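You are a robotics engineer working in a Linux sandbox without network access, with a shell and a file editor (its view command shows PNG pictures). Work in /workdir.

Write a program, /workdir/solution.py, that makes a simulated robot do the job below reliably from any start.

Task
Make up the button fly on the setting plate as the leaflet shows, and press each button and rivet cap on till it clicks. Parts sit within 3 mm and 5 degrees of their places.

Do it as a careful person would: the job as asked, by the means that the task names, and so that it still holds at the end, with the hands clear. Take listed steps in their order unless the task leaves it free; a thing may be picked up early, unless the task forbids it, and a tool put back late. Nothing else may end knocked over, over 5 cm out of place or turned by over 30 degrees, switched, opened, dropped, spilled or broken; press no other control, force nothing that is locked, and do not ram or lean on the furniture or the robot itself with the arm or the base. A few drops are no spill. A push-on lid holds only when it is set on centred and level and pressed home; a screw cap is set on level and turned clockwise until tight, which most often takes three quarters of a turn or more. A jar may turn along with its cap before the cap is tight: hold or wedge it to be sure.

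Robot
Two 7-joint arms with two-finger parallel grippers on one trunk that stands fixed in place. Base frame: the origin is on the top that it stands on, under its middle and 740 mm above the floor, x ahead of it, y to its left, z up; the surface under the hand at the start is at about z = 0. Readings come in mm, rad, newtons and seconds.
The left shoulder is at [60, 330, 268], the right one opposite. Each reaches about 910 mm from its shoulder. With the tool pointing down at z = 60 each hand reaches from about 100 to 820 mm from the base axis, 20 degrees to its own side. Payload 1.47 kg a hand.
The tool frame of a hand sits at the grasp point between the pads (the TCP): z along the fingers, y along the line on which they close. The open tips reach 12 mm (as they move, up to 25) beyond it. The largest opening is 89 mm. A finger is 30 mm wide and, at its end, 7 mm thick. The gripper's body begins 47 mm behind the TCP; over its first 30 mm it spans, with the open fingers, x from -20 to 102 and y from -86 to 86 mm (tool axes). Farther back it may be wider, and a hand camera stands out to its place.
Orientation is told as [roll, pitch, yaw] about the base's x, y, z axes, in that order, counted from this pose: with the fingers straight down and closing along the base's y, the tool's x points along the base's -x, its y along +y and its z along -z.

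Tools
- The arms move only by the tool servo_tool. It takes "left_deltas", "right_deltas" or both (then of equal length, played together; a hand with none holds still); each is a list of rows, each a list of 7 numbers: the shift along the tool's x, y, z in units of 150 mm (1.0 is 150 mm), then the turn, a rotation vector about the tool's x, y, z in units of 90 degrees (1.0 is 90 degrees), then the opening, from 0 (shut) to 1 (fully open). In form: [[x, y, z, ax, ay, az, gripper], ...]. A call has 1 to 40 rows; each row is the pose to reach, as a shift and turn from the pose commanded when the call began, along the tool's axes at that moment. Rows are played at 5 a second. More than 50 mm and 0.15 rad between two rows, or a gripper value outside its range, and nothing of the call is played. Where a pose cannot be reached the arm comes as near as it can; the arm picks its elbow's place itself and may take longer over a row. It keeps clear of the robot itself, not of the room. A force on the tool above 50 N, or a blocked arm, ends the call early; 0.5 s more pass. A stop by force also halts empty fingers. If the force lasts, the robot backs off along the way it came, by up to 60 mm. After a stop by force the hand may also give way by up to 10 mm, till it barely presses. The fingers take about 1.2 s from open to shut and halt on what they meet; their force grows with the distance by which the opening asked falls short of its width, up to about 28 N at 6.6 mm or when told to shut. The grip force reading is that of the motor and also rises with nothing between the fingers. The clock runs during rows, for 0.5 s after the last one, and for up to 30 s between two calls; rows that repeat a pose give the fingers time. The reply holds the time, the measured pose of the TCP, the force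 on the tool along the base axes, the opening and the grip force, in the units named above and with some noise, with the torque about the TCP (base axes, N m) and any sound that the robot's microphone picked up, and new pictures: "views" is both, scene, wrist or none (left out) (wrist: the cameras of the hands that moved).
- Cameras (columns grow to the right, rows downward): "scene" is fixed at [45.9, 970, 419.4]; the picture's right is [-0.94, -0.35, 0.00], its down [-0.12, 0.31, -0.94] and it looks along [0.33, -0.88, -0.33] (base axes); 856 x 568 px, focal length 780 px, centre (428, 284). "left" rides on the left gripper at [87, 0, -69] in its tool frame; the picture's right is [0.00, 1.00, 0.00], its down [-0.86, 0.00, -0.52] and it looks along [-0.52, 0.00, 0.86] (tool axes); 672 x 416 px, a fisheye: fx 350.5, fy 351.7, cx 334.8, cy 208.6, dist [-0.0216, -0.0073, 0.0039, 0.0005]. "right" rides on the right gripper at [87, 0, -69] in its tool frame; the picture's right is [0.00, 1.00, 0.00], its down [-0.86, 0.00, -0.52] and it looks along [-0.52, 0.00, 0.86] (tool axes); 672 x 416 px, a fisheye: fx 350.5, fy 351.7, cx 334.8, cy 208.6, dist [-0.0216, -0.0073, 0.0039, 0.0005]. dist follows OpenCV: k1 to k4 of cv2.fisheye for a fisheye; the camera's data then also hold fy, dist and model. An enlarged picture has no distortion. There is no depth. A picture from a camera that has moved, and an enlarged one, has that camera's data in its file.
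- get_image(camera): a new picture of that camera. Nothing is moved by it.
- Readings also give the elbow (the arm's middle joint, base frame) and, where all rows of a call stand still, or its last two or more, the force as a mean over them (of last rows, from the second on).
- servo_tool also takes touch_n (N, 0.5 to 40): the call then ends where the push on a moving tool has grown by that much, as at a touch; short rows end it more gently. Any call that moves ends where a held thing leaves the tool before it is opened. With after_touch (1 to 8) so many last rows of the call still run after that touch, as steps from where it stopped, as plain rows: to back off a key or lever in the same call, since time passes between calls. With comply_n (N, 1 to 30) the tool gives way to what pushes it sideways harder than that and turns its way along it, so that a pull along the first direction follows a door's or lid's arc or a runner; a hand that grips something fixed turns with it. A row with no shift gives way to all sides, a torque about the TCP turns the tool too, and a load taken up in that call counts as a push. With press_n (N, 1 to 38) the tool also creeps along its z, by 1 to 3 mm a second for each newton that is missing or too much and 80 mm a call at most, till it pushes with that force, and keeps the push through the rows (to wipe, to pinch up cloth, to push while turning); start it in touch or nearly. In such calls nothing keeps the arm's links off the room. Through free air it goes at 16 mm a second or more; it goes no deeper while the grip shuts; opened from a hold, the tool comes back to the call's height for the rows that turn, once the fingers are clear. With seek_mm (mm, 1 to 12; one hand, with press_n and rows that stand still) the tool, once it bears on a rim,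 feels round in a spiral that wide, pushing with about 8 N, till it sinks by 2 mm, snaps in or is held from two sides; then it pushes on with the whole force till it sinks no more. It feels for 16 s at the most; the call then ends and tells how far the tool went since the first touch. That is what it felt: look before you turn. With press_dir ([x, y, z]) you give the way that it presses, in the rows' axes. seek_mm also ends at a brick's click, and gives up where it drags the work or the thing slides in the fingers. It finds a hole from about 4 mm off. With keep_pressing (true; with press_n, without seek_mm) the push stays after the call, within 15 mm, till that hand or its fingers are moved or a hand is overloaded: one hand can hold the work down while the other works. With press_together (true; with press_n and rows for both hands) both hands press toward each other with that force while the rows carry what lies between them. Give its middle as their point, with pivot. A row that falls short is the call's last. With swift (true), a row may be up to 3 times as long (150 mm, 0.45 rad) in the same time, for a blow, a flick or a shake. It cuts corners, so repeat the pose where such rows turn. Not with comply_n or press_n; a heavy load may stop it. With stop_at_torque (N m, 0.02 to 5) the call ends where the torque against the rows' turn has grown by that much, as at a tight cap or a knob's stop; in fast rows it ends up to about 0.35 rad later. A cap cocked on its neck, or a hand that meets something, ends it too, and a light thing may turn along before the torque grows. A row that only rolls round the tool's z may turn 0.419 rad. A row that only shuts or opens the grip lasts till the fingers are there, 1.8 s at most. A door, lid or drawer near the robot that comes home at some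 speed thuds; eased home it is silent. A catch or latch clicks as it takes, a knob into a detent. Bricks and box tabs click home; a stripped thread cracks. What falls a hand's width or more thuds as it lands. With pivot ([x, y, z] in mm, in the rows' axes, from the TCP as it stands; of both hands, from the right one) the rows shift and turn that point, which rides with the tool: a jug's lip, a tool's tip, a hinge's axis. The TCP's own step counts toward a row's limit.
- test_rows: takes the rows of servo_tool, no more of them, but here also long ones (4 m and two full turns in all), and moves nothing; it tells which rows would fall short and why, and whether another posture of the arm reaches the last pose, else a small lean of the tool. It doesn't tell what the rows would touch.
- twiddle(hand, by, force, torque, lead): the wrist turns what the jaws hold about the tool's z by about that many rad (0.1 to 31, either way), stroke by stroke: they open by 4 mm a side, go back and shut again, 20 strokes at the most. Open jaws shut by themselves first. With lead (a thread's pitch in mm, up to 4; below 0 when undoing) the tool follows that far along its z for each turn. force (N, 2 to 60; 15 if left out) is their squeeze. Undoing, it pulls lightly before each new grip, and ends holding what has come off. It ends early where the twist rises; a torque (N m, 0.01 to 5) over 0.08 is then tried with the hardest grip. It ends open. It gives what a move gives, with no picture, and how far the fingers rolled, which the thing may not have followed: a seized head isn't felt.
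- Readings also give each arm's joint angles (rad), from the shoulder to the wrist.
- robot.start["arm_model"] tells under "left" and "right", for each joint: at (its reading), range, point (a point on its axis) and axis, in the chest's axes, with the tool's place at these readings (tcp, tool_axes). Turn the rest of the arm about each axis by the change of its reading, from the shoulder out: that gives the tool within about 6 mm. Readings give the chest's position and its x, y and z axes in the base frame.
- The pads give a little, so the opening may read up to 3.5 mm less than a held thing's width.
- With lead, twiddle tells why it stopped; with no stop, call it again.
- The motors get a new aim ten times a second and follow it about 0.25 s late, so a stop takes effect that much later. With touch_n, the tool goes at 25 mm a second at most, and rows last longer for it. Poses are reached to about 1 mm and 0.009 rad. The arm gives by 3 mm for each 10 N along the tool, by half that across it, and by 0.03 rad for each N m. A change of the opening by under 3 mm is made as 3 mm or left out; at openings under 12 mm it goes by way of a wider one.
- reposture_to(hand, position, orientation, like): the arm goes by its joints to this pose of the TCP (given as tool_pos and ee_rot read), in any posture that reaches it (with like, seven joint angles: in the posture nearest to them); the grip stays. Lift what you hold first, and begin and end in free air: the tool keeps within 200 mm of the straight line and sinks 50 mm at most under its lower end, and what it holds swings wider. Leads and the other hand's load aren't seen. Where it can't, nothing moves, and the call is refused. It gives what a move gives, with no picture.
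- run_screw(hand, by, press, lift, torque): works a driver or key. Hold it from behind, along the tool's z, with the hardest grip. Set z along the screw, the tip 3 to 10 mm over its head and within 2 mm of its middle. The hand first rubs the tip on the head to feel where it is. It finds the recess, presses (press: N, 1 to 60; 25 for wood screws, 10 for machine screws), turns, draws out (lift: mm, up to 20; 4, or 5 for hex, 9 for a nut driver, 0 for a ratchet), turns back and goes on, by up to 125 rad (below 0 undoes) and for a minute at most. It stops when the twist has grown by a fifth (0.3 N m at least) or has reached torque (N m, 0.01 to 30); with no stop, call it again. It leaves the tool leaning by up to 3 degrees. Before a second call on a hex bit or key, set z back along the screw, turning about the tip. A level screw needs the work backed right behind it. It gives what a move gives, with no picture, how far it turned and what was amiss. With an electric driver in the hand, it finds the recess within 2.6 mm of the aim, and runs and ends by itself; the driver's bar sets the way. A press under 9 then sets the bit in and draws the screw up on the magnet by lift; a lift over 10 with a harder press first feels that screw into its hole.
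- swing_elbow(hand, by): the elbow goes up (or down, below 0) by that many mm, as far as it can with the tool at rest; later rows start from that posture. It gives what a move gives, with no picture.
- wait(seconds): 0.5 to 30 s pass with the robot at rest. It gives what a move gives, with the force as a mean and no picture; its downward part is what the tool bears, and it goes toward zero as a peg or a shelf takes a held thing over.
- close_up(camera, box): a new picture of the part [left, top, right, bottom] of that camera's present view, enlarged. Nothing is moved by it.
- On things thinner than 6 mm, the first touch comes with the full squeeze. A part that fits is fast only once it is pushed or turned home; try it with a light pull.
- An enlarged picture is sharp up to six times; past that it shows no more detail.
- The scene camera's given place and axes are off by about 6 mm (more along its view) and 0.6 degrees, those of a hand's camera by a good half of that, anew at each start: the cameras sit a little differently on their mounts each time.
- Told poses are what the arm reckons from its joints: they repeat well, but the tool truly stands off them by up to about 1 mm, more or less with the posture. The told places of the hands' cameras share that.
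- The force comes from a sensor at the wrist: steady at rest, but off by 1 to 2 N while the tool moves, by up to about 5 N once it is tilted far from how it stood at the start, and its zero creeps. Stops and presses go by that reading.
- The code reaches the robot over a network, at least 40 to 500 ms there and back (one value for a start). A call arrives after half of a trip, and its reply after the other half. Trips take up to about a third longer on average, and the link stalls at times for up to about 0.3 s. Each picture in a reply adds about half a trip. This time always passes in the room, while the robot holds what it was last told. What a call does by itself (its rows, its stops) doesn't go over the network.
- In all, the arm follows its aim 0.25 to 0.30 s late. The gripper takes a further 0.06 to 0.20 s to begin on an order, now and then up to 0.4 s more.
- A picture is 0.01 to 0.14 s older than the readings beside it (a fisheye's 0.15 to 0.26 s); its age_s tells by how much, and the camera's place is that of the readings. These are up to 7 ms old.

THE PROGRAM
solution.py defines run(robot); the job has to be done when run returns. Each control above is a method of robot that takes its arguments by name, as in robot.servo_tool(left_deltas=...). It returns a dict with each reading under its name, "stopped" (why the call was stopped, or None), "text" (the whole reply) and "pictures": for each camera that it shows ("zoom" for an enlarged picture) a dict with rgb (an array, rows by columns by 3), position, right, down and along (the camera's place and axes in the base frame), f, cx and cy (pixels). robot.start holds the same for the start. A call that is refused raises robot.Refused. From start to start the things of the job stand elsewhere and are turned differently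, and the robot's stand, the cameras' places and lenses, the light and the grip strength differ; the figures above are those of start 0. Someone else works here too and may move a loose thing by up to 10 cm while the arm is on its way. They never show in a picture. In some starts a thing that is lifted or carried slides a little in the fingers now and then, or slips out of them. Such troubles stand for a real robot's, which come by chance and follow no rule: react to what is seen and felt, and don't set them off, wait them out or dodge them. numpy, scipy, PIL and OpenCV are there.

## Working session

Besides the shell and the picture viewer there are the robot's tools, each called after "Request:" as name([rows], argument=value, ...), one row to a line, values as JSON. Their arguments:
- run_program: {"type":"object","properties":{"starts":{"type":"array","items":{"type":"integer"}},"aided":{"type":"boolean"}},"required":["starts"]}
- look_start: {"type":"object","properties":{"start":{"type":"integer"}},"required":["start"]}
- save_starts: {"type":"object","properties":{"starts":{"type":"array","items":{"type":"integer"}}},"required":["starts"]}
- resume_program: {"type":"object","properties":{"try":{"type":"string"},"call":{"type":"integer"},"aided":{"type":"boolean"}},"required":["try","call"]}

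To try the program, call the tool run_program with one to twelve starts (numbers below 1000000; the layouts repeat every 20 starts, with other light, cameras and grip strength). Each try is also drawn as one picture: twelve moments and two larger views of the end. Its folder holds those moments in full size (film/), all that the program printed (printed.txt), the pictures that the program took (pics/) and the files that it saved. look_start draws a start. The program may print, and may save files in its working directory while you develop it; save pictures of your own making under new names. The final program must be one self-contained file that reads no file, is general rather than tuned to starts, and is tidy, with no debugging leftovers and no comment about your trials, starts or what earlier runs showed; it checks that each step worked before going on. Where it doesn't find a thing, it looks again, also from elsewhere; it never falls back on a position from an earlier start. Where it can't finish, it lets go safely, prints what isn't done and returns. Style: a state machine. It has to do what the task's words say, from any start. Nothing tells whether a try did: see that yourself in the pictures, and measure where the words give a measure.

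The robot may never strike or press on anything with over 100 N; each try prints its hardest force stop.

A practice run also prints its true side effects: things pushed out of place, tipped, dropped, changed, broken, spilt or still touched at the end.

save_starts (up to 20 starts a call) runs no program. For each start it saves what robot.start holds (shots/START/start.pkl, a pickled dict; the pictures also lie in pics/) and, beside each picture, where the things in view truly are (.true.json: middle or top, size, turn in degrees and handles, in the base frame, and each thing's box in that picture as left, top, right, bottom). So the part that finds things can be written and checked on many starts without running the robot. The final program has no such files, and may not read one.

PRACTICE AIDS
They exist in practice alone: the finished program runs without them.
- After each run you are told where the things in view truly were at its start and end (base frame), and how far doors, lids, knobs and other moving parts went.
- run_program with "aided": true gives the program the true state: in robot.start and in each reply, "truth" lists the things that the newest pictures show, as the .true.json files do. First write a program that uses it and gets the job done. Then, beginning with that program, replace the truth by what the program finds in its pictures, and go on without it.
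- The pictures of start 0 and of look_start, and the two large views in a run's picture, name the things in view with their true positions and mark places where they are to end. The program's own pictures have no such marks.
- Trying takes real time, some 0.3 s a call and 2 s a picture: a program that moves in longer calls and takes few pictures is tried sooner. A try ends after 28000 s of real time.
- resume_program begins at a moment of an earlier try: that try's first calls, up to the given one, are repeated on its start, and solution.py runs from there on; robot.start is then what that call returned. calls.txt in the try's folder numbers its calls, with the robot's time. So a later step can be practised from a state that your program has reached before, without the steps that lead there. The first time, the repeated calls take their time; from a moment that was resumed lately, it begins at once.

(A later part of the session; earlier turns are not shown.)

```bash
cd /workdir/dev/src; cat 70_job.py
```

```text
# --------------------------------------------------------------------------------------------
# The job
# --------------------------------------------------------------------------------------------

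# Shifts in the tool's axes, tried in turn for a part that doesn't go in.
SIDESTEPS = np.array([(0, 0, 0), (0.7, 0, 0), (-0.7, 0, 0), (1.4, 0, 0), (-1.4, 0, 0),
                      (0, 0.7, 0), (0, -0.7, 0)])
FLAT_RELEASE = 3.0  # denim and patch are let go this high on the pins, with the fingertips clear
PRESS_FORCES = (8, 13, 17, 21, 25, 29, 33, 37, 41, 43)
CAP_PINCH = 17  # pushed harder than this, a cap slides between the pads
PRESS_TRAVEL = 2.6  # a part that goes farther without a click is sliding between the pads
SETBACKS_A_SEAT = 14


class Seat:
    """Where a part belongs, in the plate's frame, and the part once it is there."""

    def __init__(self, shape, place, height):
        self.shape, self.place, self.part = shape, shift((*place, height)), None


def leaflet_seats():
    stack = DENIM.thickness + PATCH.thickness
    return ([Seat(TACK, place, -RECESS) for place in ROW]
            + [Seat(POST, place, -RECESS) for place in PAIR]
            + [Seat(DENIM, ROW[0], DENIM.thickness), Seat(PATCH, np.mean(PAIR, axis=0), stack)]
            + [Seat(BUTTON, place, DENIM.thickness) for place in ROW]
            + [Seat(CAP, place, stack) for place in PAIR])


class Job:
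    """The state machine. Each state is a method that gives the next state, or raises Setback."""

    def __init__(self, robot):
        self.arms = [Arm(robot, "right"), Arm(robot, "left")]
        self.bench = Bench(np.array([arm.chain.shoulder for arm in self.arms]))
        self.planner = Planner(self.bench, self.arms)
        self.finder = Finder(self.bench, self.planner)
        self.seats, self.uncalibrated = leaflet_seats(), list(self.arms)
        self.overview = self.seat = self.part = self.grip = self.in_hand = self.target = None
        self.last_seen, self.setbacks = None, collections.Counter()
        self.glances = self.tries = 0
        self.presses = 0  # left for the button or cap that sits on its pin

    def run(self):
        state = self.survey
        while state:
            try:
                state = state()
            except (Setback, ValueError, IndexError, TypeError, cv2.error) as setback:
                print(f"{state.__name__}: {setback}")
                if isinstance(setback, NoWay) and self.in_hand is None and not self.presses:
                    self.part = None  # it lies where it lay
                state = None if state == self.finish else self._unless_spent(self.recover)

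    def _unless_spent(self, state):
        """Count a setback against the seat in work, and go on unless there were too many."""
        self.setbacks[self.seat] += 1
        return state if self.setbacks[self.seat] < SETBACKS_A_SEAT else self.finish

    # ---- getting ready

    def survey(self):
        """Find the plate and the mat from high up."""
        self.bench.plate, self.uncalibrated = None, list(self.arms)
        for arm in self.arms:
            arm.move(opening=0)
        for distance, side in itertools.product((490, 380), (80, 200, -40)):
            point = np.array([320.0, side, 0.0])
            arm = self.planner.look_at(point, distance, 10 * DEGREE, arms=self.arms[:1],
                                       penalty=lambda eyes, _: (point[0] - eyes[:, 0]) / 10)
            self.overview = arm, arm.shot()
            if self.finder.find_plate(*self.overview):
                return self.calibrate
        raise Setback("the setting plate is not to be seen")

    def calibrate(self):
        """Hover over the plate with one hand, and find how its camera sits."""
        arm, plate = self.uncalibrated[0], self.bench.plate
        bare = shift(apply(plate.pose, BARE_SPOT) + finger_reach(0) * UP)
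        hover = self.planner.lowering(arm, bare @ turn("z", full_turn(24)) @ DOWN, arm.load, 0)[2]
        self.planner.travel(arm, hover)
        arm.rest()
        self.finder.calibrate(arm, sets_frame=arm is self.arms[0])
        self.finder.find_plate(*self.overview)
        self.uncalibrated.remove(arm)
        self.last_seen = plate.middle
        return self.calibrate if self.uncalibrated else self.search

    def inspect(self):
        """See whether the pins, or the denim and the patch that cover them, still sit right."""
        bench = self.bench
        top = bench.fitted[-1].shape if bench.fitted else TACK
        seats = [seat for seat in self.seats if (seat.part or seat is self.seat)
                 and seat.shape in (PINS if top in PINS else FLATS)]
        if not seats or top in (BUTTON, CAP):
            return self.search
        arm = self.planner.look_at(bench.plate.middle, 210, 25 * DEGREE)
        if top in PINS and self.finder.follow_plate(arm):
            print("inspect: the setting plate has moved")
        places = apply(bench.plate.pose, [apply(seat.place, seat.shape.middle) for seat in seats])
        verdicts = self.finder.inspect(arm, seats)
        if top in FLATS:  # the patch sits right only if the denim does
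            verdicts = itertools.accumulate(verdicts, min)
        for seat, place, filled in zip(seats, places, verdicts):
            if filled and not seat.part:
                bench.loose = [old for old in bench.loose if length(old.middle - place) > 8]
                self._fill(seat)
            elif filled is False and seat.part:
                print(f"inspect: a {seat.shape.name} has left its seat")
                bench.fitted.remove(seat.part)
                if top in PINS:
                    bench.loose.append(seat.part)
                seat.part, self.last_seen = None, place
        return self.search

    def search(self):
        """Look for all the parts that are still needed and not known."""
        if not self.bench.leaflet:
            self.finder.find_leaflet()
        self.finder.search(self.last_seen, self._missing)
        return self.choose

    def _fill(self, seat):
        seat.part = Part(seat.shape, self.bench.plate.pose @ seat.place)
        self.bench.fitted.append(seat.part)

    def _open_seats(self):
        return [seat for seat in self.seats if seat.part is None]

    def _missing(self):
        needed = collections.Counter(seat.shape for seat in self._open_seats())
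        return needed - collections.Counter(part.shape for part in self.bench.loose)

    # ---- taking a part

    def choose(self):
        """Choose a part for the next seat, the arm and the grip. What has gone astray is cleared
        away first, from the top down, and so is what hems in the part that is needed."""
        self.seat, self.part, self.glances = self._open_seats()[0], None, 0
        for arm in self.arms:
            arm.clicked = False
        strays = [part for part in self.bench.loose if self._astray(part)]
        parts = ([part for part in strays if part.shape is PATCH]
                 or [part for part in strays if part.shape is DENIM] or strays
                 or [part for part in self.bench.loose if part.shape is self.seat.shape])
        if not parts:
            raise Setback(f"no {self.seat.shape.name} has been found")
        neighbours = [part for part in self.bench.loose
                      if part.shape in SMALL and 0 < length(part.middle - parts[0].middle) < 32]
        self.grip = self._best_grip(parts) or self._best_grip(neighbours)
        self.part = self.grip.part if self.grip else parts[0]
        return self.approach if self.grip and self.grip.direct else self.study

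    def _astray(self, part):
        """Whether a flat part is off its rests, or a small one lies where the denim belongs."""
        if part.shape in FLATS:
            return length(part.middle - apply(self.bench.homes[part.shape], part.shape.middle)) > 12
        points = apply(part.pose, part.shape.cloud) * (1, 1, 0) + PLATE_TOP * UP
        return Solids(Part(DENIM, self.bench.plate.pose).blocks()).distance(points).min() < 3

    def _best_grip(self, parts):
        """The best grip from which a part can be fitted; else the best to set it down with."""
        shape, seat = self.seat.shape, self.bench.plate.pose @ self.seat.place
        best = None
        for direct in (True, False):
            for grip in filter(None, (self.planner.grip(arm, part, direct)
                                      for arm in self.arms for part in parts)):
                goes_back = shape in FLATS and self._astray(grip.part)
                if direct and grip.part.shape is shape and not goes_back:
                    in_hand = inverse(grip.pose) @ grip.part.pose
                    cost = self.planner.fitting(grip.arm, shape, seat, in_hand, grip.width)[0]
                    grip.direct, grip.cost = np.isfinite(cost), grip.cost + min(cost, REGRIP_COST)
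                grip.cost += 4 * grip.arm.parked
                best = grip if not best or grip.cost < best.cost else best
            if best and best.cost < REGRIP_COST:
                break
        return best

    def _regrip(self, shows):
        """Choose the grip again, now that the part has been looked at."""
        if not shows:
            raise Setback(f"the {self.part.shape.name} is no longer where it was")
        self.grip = self._best_grip([self.part])
        if not self.grip and self.part.shape in FLATS:
            raise Setback(f"there is no way to take the {self.part.shape.name}")

    def study(self):
        """Look at a part that can't be fitted as it lies from two sides."""
        self._regrip(self.finder.study(self.part))
        return self.approach if self.grip else self.shove

    def shove(self):
        """Slide a part that the fingers can't get round toward open ground, and find it again."""
        arm, hover, pose, stroke = self.planner.shove(self.part)
        self.planner.tried.append(pose)
        arm.move(opening=0)
        self.planner.travel(arm, hover)
        arm.descend(pose, (22, 14), 0.6, -3)
        if (arm.pose - pose)[2, 3] > 2:
            raise Setback(f"the fingers met something beside the {self.part.shape.name}")
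        skimming = raised(arm.pose, SKIM)
        arm.move((skimming, 1), hold=2)
        arm.move((shift(stroke) @ skimming, 2), touch=2 * TOUCH)
        arm.move((shift(-2 * unit(stroke)) @ arm.aim, 2))
        self._lift(arm)
        self.bench.loose.remove(self.part)
        self.last_seen = self.part.middle + stroke
        return self.retry

    def approach(self):
        """Hover over the part, look at it again, and settle the grip."""
        grip, part, arm, shape = self.grip, self.part, self.grip.arm, self.part.shape
        self.planner.travel(arm, grip.hover)
        arm.move(opening=opening_for(grip.width), hold=2)
        view = self.finder.look_past(arm, apply(part.pose, shape.cloud), 12, without=part)
        self._regrip(self.finder.refit(part, view))
        self.glances += 1
        if part.shape is not shape or not self.grip:
            return self.retry
        change = inverse(grip.hover) @ self.grip.hover
        if self.grip.arm is arm and length(change[:3, 3]) < 15 and np.trace(change) > 3.9:
            return self.pick
        if self.glances > 2:
            self.planner.travel(self.grip.arm, self.grip.hover)
            return self.pick
        return self.approach

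    def pick(self):
        """Come down round the part, shut the fingers on it and lift it."""
        grip, part, arm = self.grip, self.part, self.grip.arm
        self.planner.tried.append(grip.pose)
        arm.move((grip.hover, 5), (grip.pose @ shift(-4 * UP), 4), (grip.pose, 1),
                 opening=opening_for(grip.width), touch=3)
        if length((arm.pose - grip.pose)[:3, 3]) > 2:
            raise Setback(f"the fingers met something beside the {part.shape.name}")
        if part.shape in FLATS and not grip.direct:  # feel for what is under its thin edges
            arm.move((grip.pose @ shift(4.5 * UP), 0.5), opening=grip.width + 4, touch=TOUCH)
        arm.move(opening=0 if part.shape in SMALL else grip.width - 7)
        if not self._holding():
            raise Setback(f"the fingers read {arm.width} mm on the {part.shape.name}")
        miss = (inverse(arm.pose) @ grip.pose)[:3, 3] * (1, 0, 1)  # the pads centre it
        self._carry(shift(miss) @ inverse(grip.pose) @ part.pose)
        self.bench.loose.remove(part)
        self.last_seen, self.tries = part.middle, 0
        self._lift(arm)
        self._confirm_hold()
        return self.carry if grip.direct else self.set_down

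    def _holding(self):
        return abs(self.grip.arm.width - self.grip.width) < 1.2 + 0.03 * self.grip.width

    def _confirm_hold(self):
        if not self._holding():
            raise Setback(f"the {self.part.shape.name} has left the fingers")
        self.last_seen = self.grip.arm.pose[:3, 3]

    def _carry(self, in_hand):
        """Note how the part sits in the hand, or with None that the hand is empty."""
        self.in_hand = in_hand
        held = in_hand is not None
        self.grip.arm.load = apply(in_hand, self.part.shape.cloud) if held else np.zeros((0, 3))

    @staticmethod
    def _lift(arm):
        rise = HOVER - lowest(arm.aim, np.vstack([arm.load, finger_points(arm.width, arm.width)]))
        if rise > 4:
            arm.move((raised(arm.aim, 4), 2), (raised(arm.aim, rise), 10))

    def _let_go(self):
        """Open the fingers round the part, which becomes a loose one again, and lift them."""
        arm, part = self.grip.arm, self.part
        part.pose, part.views = arm.pose @ self.in_hand, []
        self.bench.loose.append(part)
        self._carry(None)
        widest = 2 * part.shape.radius + 3 if part.shape in SMALL else 0
        arm.move(opening=max(opening_for(self.grip.width), widest))
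        self._lift(arm)

    def set_down(self):
        """Stand the part on a free spot, to take it again better."""
        arm, shape = self.grip.arm, self.part.shape
        cost, pose, hover = self.planner.setting_down(arm, shape, self.in_hand)
        if not np.isfinite(cost):
            raise Setback(f"there is no free spot for the {shape.name}")
        self.planner.travel(arm, hover)
        self._confirm_hold()
        arm.move((raised(pose, 4), 5), (raised(pose, -4), 0.6), touch=TOUCH)
        if shape in SMALL and (arm.pose - pose)[2, 3] > 7 and len(self.planner.taken) < 3:
            self.planner.taken.append(apply(pose @ self.in_hand, shape.middle))
            raise Setback(f"something lies where the {shape.name} was to stand")
        self._let_go()
        if shape in SMALL:
            foot = self.part.middle * (1, 1, 0)
            self.part.pose = shift(foot + UP * self.bench.level_at(foot))
        return self.retry

    def retry(self):
        self.part = None
        return self._unless_spent(self.inspect)

    # ---- fitting it

    def carry(self):
        """Take the part over its seat."""
        arm, shape = self.grip.arm, self.part.shape
        self.target = self.bench.plate.pose @ self.seat.place
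        cost, _, hover = self.planner.fitting(arm, shape, self.target, self.in_hand, arm.width)
        if not np.isfinite(cost):
            return self.set_down
        self.planner.travel(arm, hover)
        self._confirm_hold()
        return self.align

    def _fitted_pose(self):
        """The tool's pose, nearest to its present one, that has the part in its seat."""
        yaw = yaw_of(inverse(self.target) @ self.grip.arm.aim @ self.in_hand)
        if self.part.shape in FLATS:
            yaw = np.pi * round(yaw / np.pi)
        return self.target @ turn("z", yaw) @ inverse(self.in_hand)

    def align(self):
        """From close over the seat, see a pin's recess, or how another part sits in the fingers."""
        arm, shape = self.grip.arm, self.part.shape
        arm.move((raised(self._fitted_pose(), 22 if shape in SMALL else 48), 8), hold=2)
        self._confirm_hold()
        view = self.finder.look(arm, np.vstack([apply(arm.pose, arm.load),
                                                apply(self.target, shape.cloud)]), 10)
        if shape in PINS:
            view.screens.blocks += Part(shape, arm.pose @ self.in_hand).blocks()
            recess = self.finder.recess_in(view, self.seat)
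            self.target = self.target if recess is None else recess
        else:
            seen = self.finder.held_in(view, arm, shape, self.in_hand)
            slide = shift(apply(seen, shape.middle) - apply(self.in_hand, shape.middle))
            self._carry(slide @ self.in_hand if shape in SMALL else seen)
        return self.lower

    def lower(self):
        """Come down onto the seat, and judge by the height reached whether the part went in."""
        arm, shape = self.grip.arm, self.part.shape
        pose = self._fitted_pose() @ shift(SIDESTEPS[self.tries] * (1 if shape in SMALL else 1.6))
        clear, step, end = ((RECESS + 1.5, 0.4, -1.2) if shape in PINS
                            else (12, 0.8, -2.5 if shape in SMALL else FLAT_RELEASE))
        arm.descend(pose, (clear + 8, clear + 4, clear), step, end)
        self._confirm_hold()
        gap = (arm.pose - pose)[2, 3]
        if gap < (0.9 + 0.3 * bool(self.tries) if shape in PINS else 4.6):
            if shape in (BUTTON, CAP):
                self.presses = 3
                return self.press
            self._let_go()
            return self.check
        self.tries += 1
        if self.tries == len(SIDESTEPS):
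            raise Setback(f"the {shape.name} stops {gap:.1f} mm above its seat")
        return self.align

    def _push(self, most=np.inf):
        """Push harder step by step till it clicks. The arm gives way by swinging up about its
        shoulder, so the aim goes down along that arc."""
        arm, start = self.grip.arm, self.grip.arm.pose
        lever = start[:3, 3] - arm.chain.shoulder
        dip = np.cross(UP, lever) / length(lever[:2]) ** 2  # the swing that lowers it by 1 mm
        unloaded, give, sunk = arm.force[2] - TOUCH / 2, 0.45, start
        for force in PRESS_FORCES:
            if arm.clicked or force > most or (start - sunk)[2, 3] > PRESS_TRAVEL:
                break
            swing = force * give * dip
            aim = nudged(sunk, np.cross(swing, lever), 0.7 * swing, sunk[:3, 3])
            arm.move((aim, 1), hold=2, trim=0)
            give = np.clip((arm.pose - aim)[2, 3] / max(arm.force[2] - unloaded, 4), 0.2, 0.8)
            sunk = raised(start, (arm.pose - start)[2, 3])
        arm.move((raised(sunk, 0.3), 3), trim=0)

    def press(self):
        """Press the button or cap home as it is held."""
        self._push(CAP_PINCH if self.part.shape is CAP else np.inf)
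        self._let_go()
        return self.press_on_top

    def press_on_top(self):
        """Unless it has clicked, press it home with the shut fingertips."""
        arm, shape = self.grip.arm, self.part.shape
        if arm.clicked:
            return self.tick_off
        self.presses -= 1
        top = (shift(self.target[:3, 3] + (shape.height + finger_reach(0)) * UP)
               @ turn("z", yaw_of(arm.aim @ DOWN)) @ DOWN)
        arm.move(opening=0)
        arm.descend(top, (11, 7, 4), 0.4, -2.5)
        if not -1.5 < (arm.pose - top)[2, 3] < 3:
            self.presses = 0
            raise Setback(f"the {shape.name} does not sit on its pin")
        self._push()
        self._lift(arm)
        if not arm.clicked:
            raise Setback(f"the {shape.name} did not click")
        return self.tick_off

    def check(self):
        """See that the part sits in its seat."""
        if self.finder.inspect(self.grip.arm, [self.seat], self.part)[0]:
            return self.tick_off
        print(f"check: the {self.part.shape.name} does not sit right")
        return self.retry

    def tick_off(self):
        self.bench.loose.remove(self.part)
        self._fill(self.seat)
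        self.part, self.presses, seats = None, 0, self._open_seats()
        if not seats:
            return self.finish
        layer_done = seats[0].shape is DENIM or self.seat.shape is PATCH
        return self.inspect if layer_done else self.choose

    # ---- when something went wrong, and the end

    def recover(self):
        """Lift the hands clear, and forget what is no longer sure."""
        for arm in self.arms:
            arm.rest()
        if self.in_hand is not None:
            if self.presses:
                self._let_go()
            elif self._holding():
                self._lift(self.grip.arm)
                return self.set_down
            else:
                self._carry(None)
                self.last_seen = (self.last_seen + self.grip.arm.pose[:3, 3]) / 2
        for arm in self.arms:
            if arm.width > arm.opening + 1:
                arm.move(opening=min(arm.width + 8, FULL_OPENING))
            self._lift(arm)
        if self.presses:
            return self.press_on_top
        if self.part in self.bench.loose:
            self.bench.loose.remove(self.part)
            self.last_seen = self.part.middle
        self.part = None
        return self.survey if self.uncalibrated else self.inspect

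    def finish(self):
        """Put down what is still held, take the hands away, and tell what is left undone."""
        with contextlib.suppress(Setback):
            if self.in_hand is not None:
                arm = self.grip.arm
                drop = min(lowest(arm.aim, arm.load) + 3, 150)
                arm.move((raised(arm.aim, -drop), max(1, drop / 38)), touch=TOUCH)
                self._let_go()
        for arm in self.arms:
            with contextlib.suppress(Setback):
                self._lift(arm)
                self.planner.park(arm)
        undone = collections.Counter(seat.shape.name for seat in self._open_seats())
        print("Not fitted: " + ", ".join(f"{count} x {name}" for name, count in undone.items())
              if undone else "The button fly is made up.")


def run(robot):
    Job(robot).run()
```

```bash
cd /workdir/dev/src; cat 60_find.py
```

```text
# --------------------------------------------------------------------------------------------
# Finding things
# --------------------------------------------------------------------------------------------

LEVEL = (30, 30, 0.02, 1e-4, 1e-4, 0.2)  # slack of a thing known to lie level at its height
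SLIDING = (3, 3, 0.02, 1e-4, 1e-4, 1e-4)
FREE = (5, 5, 5, 0.3, 0.3, 0.3)
# How clearly a part must show: where it is expected, near there, and at first sight.
FAINT, FAIR, PLAIN = 0.42, 0.62, 0.68
SHRINKAGE = 0.008  # a dark part looks this much smaller, and so farther off, than it is


class Finder:
    """Looks for the things on the table and keeps the bench up to date."""

    def __init__(self, bench, planner):
        self.bench, self.planner = bench, planner
        self.searches = 0

    def look(self, arm, points=None, margin=0.0, without=None):
        return arm.view(arm.shot(points, margin), self.bench.supports(without).blocks)

    def _known(self):
        """The small parts that are known and that lie open to view."""
        return ([part for part in self.bench.loose if part.shape in SMALL]
                + [part for part in self.bench.fitted if part.shape in (BUTTON, CAP)])

    def look_past(self, arm, points=None, margin=0.0, without=None):
        """A view with all other known small parts painted over, lest they draw a fit to them."""
        view = self.look(arm, points, margin, without)
        for part in self._known():
            if part is not without and view.sees(part.middle):
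                pose = fit(part.shape, part.pose, [view], SLIDING, 1.5).pose
                view.erase(apply(pose, part.shape.cloud), 4.5 * view.grain(part.middle))
                view.screens.blocks += Part(part.shape, pose).blocks()
        return view

    def find_plate(self, arm, shot):
        """Find the plate and the mat under it in a picture from high up."""
        view = arm.view(shot, self.bench.fixed)
        below = view.eye + view.camera[:3, 2] * (PLATE_TOP - view.eye[2]) / view.camera[2, 2] / 2
        below[2] = PLATE_TOP
        plate = fit(PLATE, guess_holed(PLATE, below, 300, view), [view], LEVEL, 2)
        pose = plate.pose @ shift(PLATE.middle - PLATE.thickness * UP)
        for axis in np.eye(3)[[0, 1, 0]]:
            pose = clearest(MAT, pose @ shift(np.outer(spread(90, 1), axis)), view)
        mat = fit(MAT, pose, [view], LEVEL, 1.5)
        if min(plate.share, mat.share) < 0.35:
            return False
        self.bench.plate = self.bench.plate or Part(PLATE, plate.pose)
        self.bench.mat = Part(MAT, mat.pose)
        return True

    def follow_plate(self, arm):
        """Tells whether the bare plate shows elsewhere, and if so moves it there with its pins."""
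        plate, view = self.bench.plate, arm.view(arm.shot(), [])
        pose = fit(PLATE, guess_holed(PLATE, plate.middle, 200, view), [view], LEVEL, 2).pose
        rings = apply(pose, PLATE.holes)
        moved = (2 < length(rings - apply(plate.pose, PLATE.holes)).max() < 130
                 and view.sees(rings).all() and fit(PLATE, pose, [view], FREE, 1.5).share > FAIR)
        if moved:
            motion = pose @ inverse(plate.pose)
            for part in [plate] + self.bench.fitted:
                part.pose = motion @ part.pose
        return moved

    def find_leaflet(self):
        """Find the leaflet's stand, which leans back behind the mat."""
        edge = self.bench.mat.pose @ shift((MAT.high[0], 0, 2 - MAT.thickness))
        slope = turn("y", -LEAFLET_SLOPE)
        sideways = shift(grid([0], spread(120, 1))[0])
        forward = shift(grid(spread(10, 1), 0)) @ turn("z", spread(5, 0.5) * DEGREE)
        for slant in (28, 36, 20):
            view = self.look(self.planner.look_at(apply(edge, (30, 0, 0)), 500, slant * DEGREE,
                                                  lambda eyes, _: eyes[:, 0] / 2))
            matches = []
            for pose in edge @ shift(grid((25, 45, 65, 85), 0)[:, 0]):
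                for moves in (sideways, forward.reshape(-1, 4, 4)) * 2:
                    pose = clearest(LEAFLET, pose @ moves @ slope, view) @ inverse(slope)
                matches.append(fit(LEAFLET, pose @ slope, [view], LEVEL, 1.5))
            if stoutest(matches).share > FAINT:
                self.bench.leaflet = Part(LEAFLET, stoutest(matches).pose)
                return
        raise Setback("the leaflet is not to be seen")

    def _sight_fingertips(self, arm):
        """The camera's ray to the end of the shut fingers; it is zero if they don't show well."""
        view = View(arm.shot(apply(arm.pose @ TIP_FACE, FINGERTIPS.middle), 26)[0], arm.told_mount,
                    Solids([]))
        poses = TIP_FACE @ shift(grid(spread(18, 0.5), spread(14, 0.5)).reshape(-1, 3))
        match = fit(FINGERTIPS, clearest(FINGERTIPS, poses, view), [view],
                    (9, 9, 9, 0.01, 0.01, 0.01), 1.5)
        return unit(apply(inverse(view.camera), match.pose[:3, 3])) * (match.share > FAIR)

    def calibrate(self, arm, sets_frame):
        """Find how the camera sits on the hand: from the fingertips, which hover over the plate,
        and from views of the plate's rings all round."""
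        plate, sightings, tip_ray = self.bench.plate, [], self._sight_fingertips(arm)
        rings = apply(plate.pose, PLATE.holes)
        middle = (rings.min(axis=0) + rings.max(axis=0)) / 2
        rolls = np.linspace(2.3, -2.3, 5) * np.sign(arm.joints[6])
        for roll, distance, aside in zip(rolls, (220, 330, 220, 330, 220), (0, -110, 0, 90, 0)):
            self.planner.look_at(middle + aside * plate.pose[:3, 1], distance, 15 * DEGREE,
                                 lambda _, joints: 3 * abs(joints[:, 6] - roll), [arm])
            shot = arm.shot(rings, 22)
            view = arm.view(shot, [])
            match = fit(PLATE, guess_holed(PLATE, middle, 120, view), [view], FREE, 1.5)
            if match.share > 0.6 and length(apply(match.pose, PLATE.holes) - rings).max() < 30:
                seen = view.sees(apply(match.pose, PLATE.holes))
                rays = apply(inverse(view.camera) @ match.pose, PLATE.holes[seen])
                sightings.append((shift(arm.bias) @ shot[1], PLATE.holes[seen], unit(rays)))
        if len(sightings) < 4:
            raise Setback(f"the {arm.side} camera does not make out the plate's rings")

        def poses(errors):
            return (nudged(arm.told_mount, errors[:3], errors[3:6] / 200, arm.told_mount[:3, 3]),
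                    nudged(plate.pose, np.append(errors[6:8], 0), UP * errors[8] / 200, middle))

        def misses(errors):
            mount, pose = poses(errors)
            return np.concatenate(
                [np.cross(apply(inverse(tool @ mount) @ pose, holes), rays).ravel()
                 for tool, holes, rays in sightings]
                + [3 * np.cross(apply(inverse(mount), TIP_FACE[:3, 3]), tip_ray), errors[:6] / 30])

        solution = least_squares(misses, np.zeros(9), loss="soft_l1", f_scale=0.3)
        arm.mount, pose = poses(solution.x)
        if sets_frame:
            plate.pose = pose
        else:
            arm.correct(-np.append(solution.x[6:8], 0))

    def _merit(self, match):
        """A small part's evidence, with a premium for standing upright on something."""
        supports = self.bench.supports()
        sunk = max(0, -supports.distance(apply(match.pose, match.shape.cloud)).min() - 1.5)
        level = self.bench.level_at(match.pose[:3, 3] + 1.5 * circle(4))
        standing = tilt_of(match.pose) < 6 * DEGREE and abs(match.pose[2, 3] - level).min() < 2
        return match.evidence + 5 * standing - 3 * sunk

    def identify(self, point, views, metal, axis=UP):
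        """The small part that best explains what shows at this point of the last view, where one
        with this axis is expected. The match's share is how clearly it shows."""
        self._trim_mat(point, views[-1])
        levels = np.unique(self.bench.level_at(point + grid(spread(24, 8), spread(24, 8))))
        places = [(views[-1].at_height(point, level + 5), level) for level in levels]
        places = [(place, level) for place, level in places
                  if level in self.bench.level_at(place + 6 * circle(8))] or places
        best = max((fit(shape, pose, views, (3, 3, 0.5, 0.2, 0.2, 0.2), 0.6, slips=slips)
                    for shape in SMALL if shape.metal == metal for place, level in places
                    for axes in ([UP, axis], directions(250))
                    for pose, slips in guess_turned(shape, axes, place, views, level)),
                   key=self._merit)
        best = self._rested(best, views[-1])
        best.share = clarity(best.shape, best.pose, views[-1])
        rings = apply(self.bench.plate.pose, PLATE.holes)
        if best.shape in PINS and length(rings - best.pose[:3, 3]).min() < 10:
            best.share = clarity(SHAFTS[best.shape], best.pose, views[-1])  # a recess mimics a head
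        return best

    def _rested(self, match, view):
        """Slide a part along the line of sight till it rests on the surface under it."""
        shape, pose, tilt = match.shape, match.pose, tilt_of(match.pose)
        cloud, middle = apply(pose, shape.cloud), apply(pose, shape.middle)
        foot = cloud[cloud[:, 2].argmin()]
        if min(tilt, np.pi - tilt) < 5 * DEGREE:
            foot = middle
            pose = shift(middle) @ along(UP * np.sign(1 - tilt)) @ shift(-shape.middle)
        rises = self.bench.level_at(foot + 2 * circle(4)) - lowest(pose, shape.cloud)
        rise, sight = rises[abs(rises).argmin()], view.eye - middle
        if abs(rise) > 3:
            return match
        return fit(shape, shift(sight * rise / sight[2]) @ pose, [view], SLIDING, 0.4)

    def identify_flat(self, part, view):
        """The pose of the denim or the patch that best explains what shows round its place: level
        on what is under it, unless another fits clearly better. At first sight, from too far off
        to tell its height, it is taken to lie on its rests."""
        shape, known = part.shape, part.shape in self.bench.homes
        places = [view.at_height(part.middle, height) for height in (12, 25, 35)]
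        guesses = [guess_holed(shape, place, shape.radius + 15, view) for place in places]
        if shape is PATCH:  # the denim's eyelets may pass for its holes
            guesses += list(shift(places[1]) @ turn("z", full_turn(18) / 2))
        free = fit_among(shape, guesses, view, FREE, 3)
        pose = shift(free.middle) @ turn("z", yaw_of(free.pose)) @ shift(-shape.middle)
        even = fit(shape, pose, [view], FREE[:3] + LEVEL[3:], 1.5)
        inside = apply(pose, shape.points + 3 * np.cross(UP, shape.tangents))
        level = self.bench.level_at(inside, part).max() if known else REST_TOPS[shape]
        resting = view.at_height(even.middle, level + shape.thickness) - even.middle
        aslant = tilt_of(free.pose) > 3 * DEGREE and free.evidence > 1.4 * even.evidence
        if known and (aslant or resting[2] < -2):
            pose = shift(SHRINKAGE * (view.eye - free.middle)) @ free.pose
        else:
            pose = fit(shape, shift(resting) @ even.pose, [view], LEVEL, 3).pose
        return Match(shape, pose, free.share, free.evidence)

    def refit(self, part, view, least=FAINT):
        """Bring the part's pose up to date with a new view. Tells whether it shows there."""
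        sights = [unit(old.eye - part.middle) @ unit(view.eye - part.middle) for old in part.views]
        views = [part.views[np.argmin(sights)], view] if part.views else [view]
        if part.shape in SMALL:
            match = self.identify(part.middle, views, part.shape.metal, part.pose[:3, 2])
            if length(match.middle - part.middle) > 4:  # if it was moved, the older view is void
                least, fresh = FAIR, self.identify(match.middle, [view], part.shape.metal)
                if fresh.evidence > match.evidence + 5:
                    match, views, least = fresh, [view], PLAIN
        else:
            match = self.identify_flat(part, view)
        if match.share > least:
            part.shape, part.pose, part.views = match.shape, match.pose, views
        return match.share > least

    def _trim_mat(self, point, view):
        """Where the mat's edge is close by, take its place from the same view as the part's."""
        mat = self.bench.mat
        beyond = (abs(apply(inverse(mat.pose), point)) - MAT.high)[:2]
        for k in np.flatnonzero((abs(beyond) < 28) & (beyond.max() < 28)):
            poses = mat.pose @ shift(np.outer(spread(6, 1.5), np.eye(3)[k]))
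            match = fit_among(MAT, poses, view, 1e-4 + np.eye(6)[k], 0.7, mat.pose[:3, :3])
            mat.pose = match.pose if match.share > 0.38 else mat.pose

    def look_anew(self, part, views):
        """A view of a part from a side other than in these views."""
        point, radius = part.middle, part.shape.radius

        def penalty(eyes, _):
            angles = (length(unit(eyes - point) - unit(view.eye - point)) for view in views)
            return sum(12 * np.maximum(0, 0.55 - angle) for angle in angles)

        arm = self.planner.look_at(point, 180 + radius, 27 * DEGREE, penalty)
        return self.look_past(arm, point, radius + 14, without=part)

    def study(self, part, least=FAINT):
        """Look at a part from another side. Tells whether it shows there."""
        return self.refit(part, self.look_anew(part, part.views[-1:]), least)

    def recess_in(self, view, seat):
        """A pin's seat as this view shows it by the plate's rings, or None if they don't show."""
        offsets = np.vstack([np.zeros(3), 1.2 * circle(6), 2.3 * circle(12)])
        match = fit_among(PLATE, shift(offsets) @ self.bench.plate.pose, view, SLIDING, 0.5)
        return match.pose @ seat.place if match.share > 0.5 else None

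    @staticmethod
    def held_in(view, arm, shape, in_hand):
        """How a part sits between the pads, along which it may have slid; a flat one may sag."""
        sag, capture = (0.01, 0.5) if shape in SMALL else (0.2, 1.5)
        match = fit_among(shape, arm.pose @ shift(grid(spread(5, 1), 0)[:, 0]) @ in_hand, view,
                          (1, 0.3, 0.05, 0.01, sag, 0.02), capture, arm.pose[:3, :3])
        return inverse(arm.pose) @ match.pose if match.share > FAINT else in_hand

    def is_seated(self, view, seat):
        """Whether a part shows in its seat, or None if the seat is covered up."""
        return (self._pin_is_seated if seat.shape in PINS else self._flat_is_seated)(view, seat)

    def _flat_is_seated(self, view, seat):
        """Its holes must be down over the pins. Bare denim may mimic the patch's outline."""
        shape, pose = seat.shape, self.bench.plate.pose @ seat.place
        guesses = pose, fit(shape, pose, [view], SLIDING, 1.5).pose, raised(pose, 5)
        match = stoutest(fit_among(shape, guesses, view, (3, 3, 5, 0.1, 0.1, 0.03), capture)
                         for capture in (1, 3))
        misses = apply(match.pose, shape.holes) - apply(pose, shape.holes)
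        leather = is_leather(view.sample(apply(pose, 0.7 * PATCH.points)[None], 1.5)).mean()
        return bool(match.share > 0.45 and (shape is DENIM or leather > 0.85)
                    and length(misses[:, :2]).max() < 3.5 and misses[:, 2].max() < 4.5)

    def _pin_is_seated(self, view, seat):
        """It must not stand cocked on the recess's rim."""
        shape = seat.shape
        pose, cock = self.recess_in(view, seat), np.arcsin(RECESS / 2 / shape.radius)
        if pose is None:
            return None
        cocked = pose @ turn("z", full_turn(8)) @ shift((1.3, 0, RECESS / 2)) @ turn("y", -cock)
        seated, *rivals = (fit(SHAFTS[shape], guess, [view], (0.2, 0.2, *SLIDING[2:]), 0.4)
                           for guess in (pose, *cocked))
        return bool(seated.share > max(0.4, *(rival.share - 0.03 for rival in rivals))
                    and length((seated.pose - pose)[:3, 3]) < 0.8)

    def inspect(self, arm, seats, part=None):
        """Whether each seat is filled, as this arm sees it or else at a second look."""
        places = [Part(seat.shape, self.bench.plate.pose @ seat.place) for seat in seats]
        views = [self.look(arm, apply(place.pose, place.shape.cloud), 10, part) for place in places]
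        return [self.is_seated(view, seat)
                or self.is_seated(self.look_anew(part or seat.part or place, [view]), seat)
                for seat, place, view in zip(seats, places, views)]

    def _scan(self, arm, near, wanted):
        """Add the new parts in a picture to the bench: those wanted, and those near a point, where
        they may be in the fingers' way. Gives the view and the doubtful parts."""
        bench, wide = self.bench, self.look_past(arm)
        ticks = spread(wide.eye[2] + 30, 1)
        points = apply(shift(wide.eye * (1, 1, 0)) @ turn("z", yaw_of(bench.mat.pose)),
                       grid(ticks, ticks, 10))
        for shape in FLATS:
            for point in (bench.hit(wide, point) for point in find_swatches(wide, points, shape)):
                if shape in wanted() and wide.sees(point + 8 * UP, margin=12):
                    part = Part(shape, shift(point - shape.middle))
                    view = self.look(arm, point, shape.radius + 20)
                    shows = self.refit(part, view, FAINT if shape is DENIM else FAIR)
                    if shows and view.sees(apply(part.pose, shape.holes)).mean() > 0.7:
                        bench.add(part)
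        close_ups, doubtful, rings = [], [], apply(bench.plate.pose, PLATE.holes)
        for point in self._new_spots(wide, points):
            beside = length((point - near)[:2]) < 45 < length(rings - point).min()
            if not beside and (len(doubtful) > 5 or not set(SMALL) & set(wanted())):
                continue
            shown = [view for view in close_ups if view.frames(point, 16 / view.grain(point))]
            view = shown[0] if shown else self.look_past(arm, point, 30)
            close_ups.append(view)
            match = self.identify(point, [view], metal_at(view, point))
            part = Part(match.shape, match.pose, [view])
            if match.share < PLAIN:
                doubtful.append((match.share, part))
            elif (beside or part.shape in wanted()) and self._is_new(part):
                bench.add(part)
        return wide, doubtful

    def _new_spots(self, view, points):
        """The spots in a view that no known part explains, likeliest first. Those on patterned
        things come last, and count only once a part can have been dropped there."""
        bench, spots, known = self.bench, [], [part.middle for part in self._known()]
        flats = [part for part in bench.loose + bench.fitted if part.shape in FLATS]
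        patterned = Solids(bench.rests + [block for part in flats + [
            bench.leaflet, Part(DENIM, bench.plate.pose)] for block in part.blocks()])
        for strength, point in find_spots(view, points):
            if not view.frames(point, 12) or length((point - view.eye)[:2]) > view.eye[2]:
                continue
            point = bench.hit(view, point)
            if patterned.distance(point) < 6.5:
                strength *= 0.3 * (self.searches > 1)
            if (strength and view.sees(point) and point[0] > 0
                    and Solids(bench.bounds + bench.stand).distance(point) > 6.5
                    and all(length(np.cross(point - k, unit(view.eye - k))) > 9 for k in known)):
                spots.append((strength, point))
        return [point for _, point in sorted(spots, key=lambda spot: -spot[0])]

    def _is_new(self, part):
        """Whether a small part is none of those that are known."""
        rivals = self.bench.loose + [old for old in self.bench.fitted if old.shape is part.shape]
        return all(length(part.middle - old.middle) > 8 for old in rivals if old.shape in SMALL)

    def search(self, near, wanted):
        """Look over the table, beginning near a point, till no shape is `wanted()` any more."""
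        left_end = apply(self.bench.mat.pose, MAT.corners)[:, 1].max()
        cells = grid(np.arange(50, 600, 20), np.arange(-410, left_end, 20), 12).reshape(-1, 3)
        cells = cells[~self.bench.supports().hide(cells + FAR * UP, cells + 20 * UP)]
        cells[:, 2] = self.bench.level_at(cells) + 5
        untried, target, doubtful = np.ones(len(cells), bool), np.append(near[:2], 25), []
        slant = (6, 20, 12)[self.searches % 3] * DEGREE
        self.searches += 1
        for count in range(1, 15):
            if not wanted() or not untried.any():
                return
            with contextlib.suppress(NoWay):
                wide, more = self._scan(self.planner.look_at(target, 300, slant), near, wanted)
                too_far = length((cells - wide.eye)[:, :2]) > 0.8 * wide.eye[2]
                unseen = too_far | ~wide.sees(cells, 20)
                cells, untried, doubtful = cells[unseen], untried[unseen], doubtful + more
            untried &= length(cells - target) > 70
            if count % 4 == 0 or not untried.any():
                self._settle(doubtful, wanted)
            if untried.any():
                gains = (length(cells[:, None] - cells) < 130).sum(axis=1) * untried
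                target = cells[(gains / (150 + length(cells - near)) ** 2).argmax()]

    def _settle(self, doubtful, wanted):
        """Take a closer look at the likeliest of the doubtful parts, and drop them all."""
        doubtful.sort(key=lambda doubt: -doubt[0])
        likeliest = (part for share, part in doubtful if share > FAINT and self._is_new(part)
                     and part.shape.metal in [shape.metal for shape in SMALL if shape in wanted()])
        for part in itertools.islice(likeliest, 4):
            with contextlib.suppress(NoWay):
                if self.study(part, FAIR) and part.shape in wanted() and self._is_new(part):
                    self.bench.add(part)
        doubtful.clear()
```

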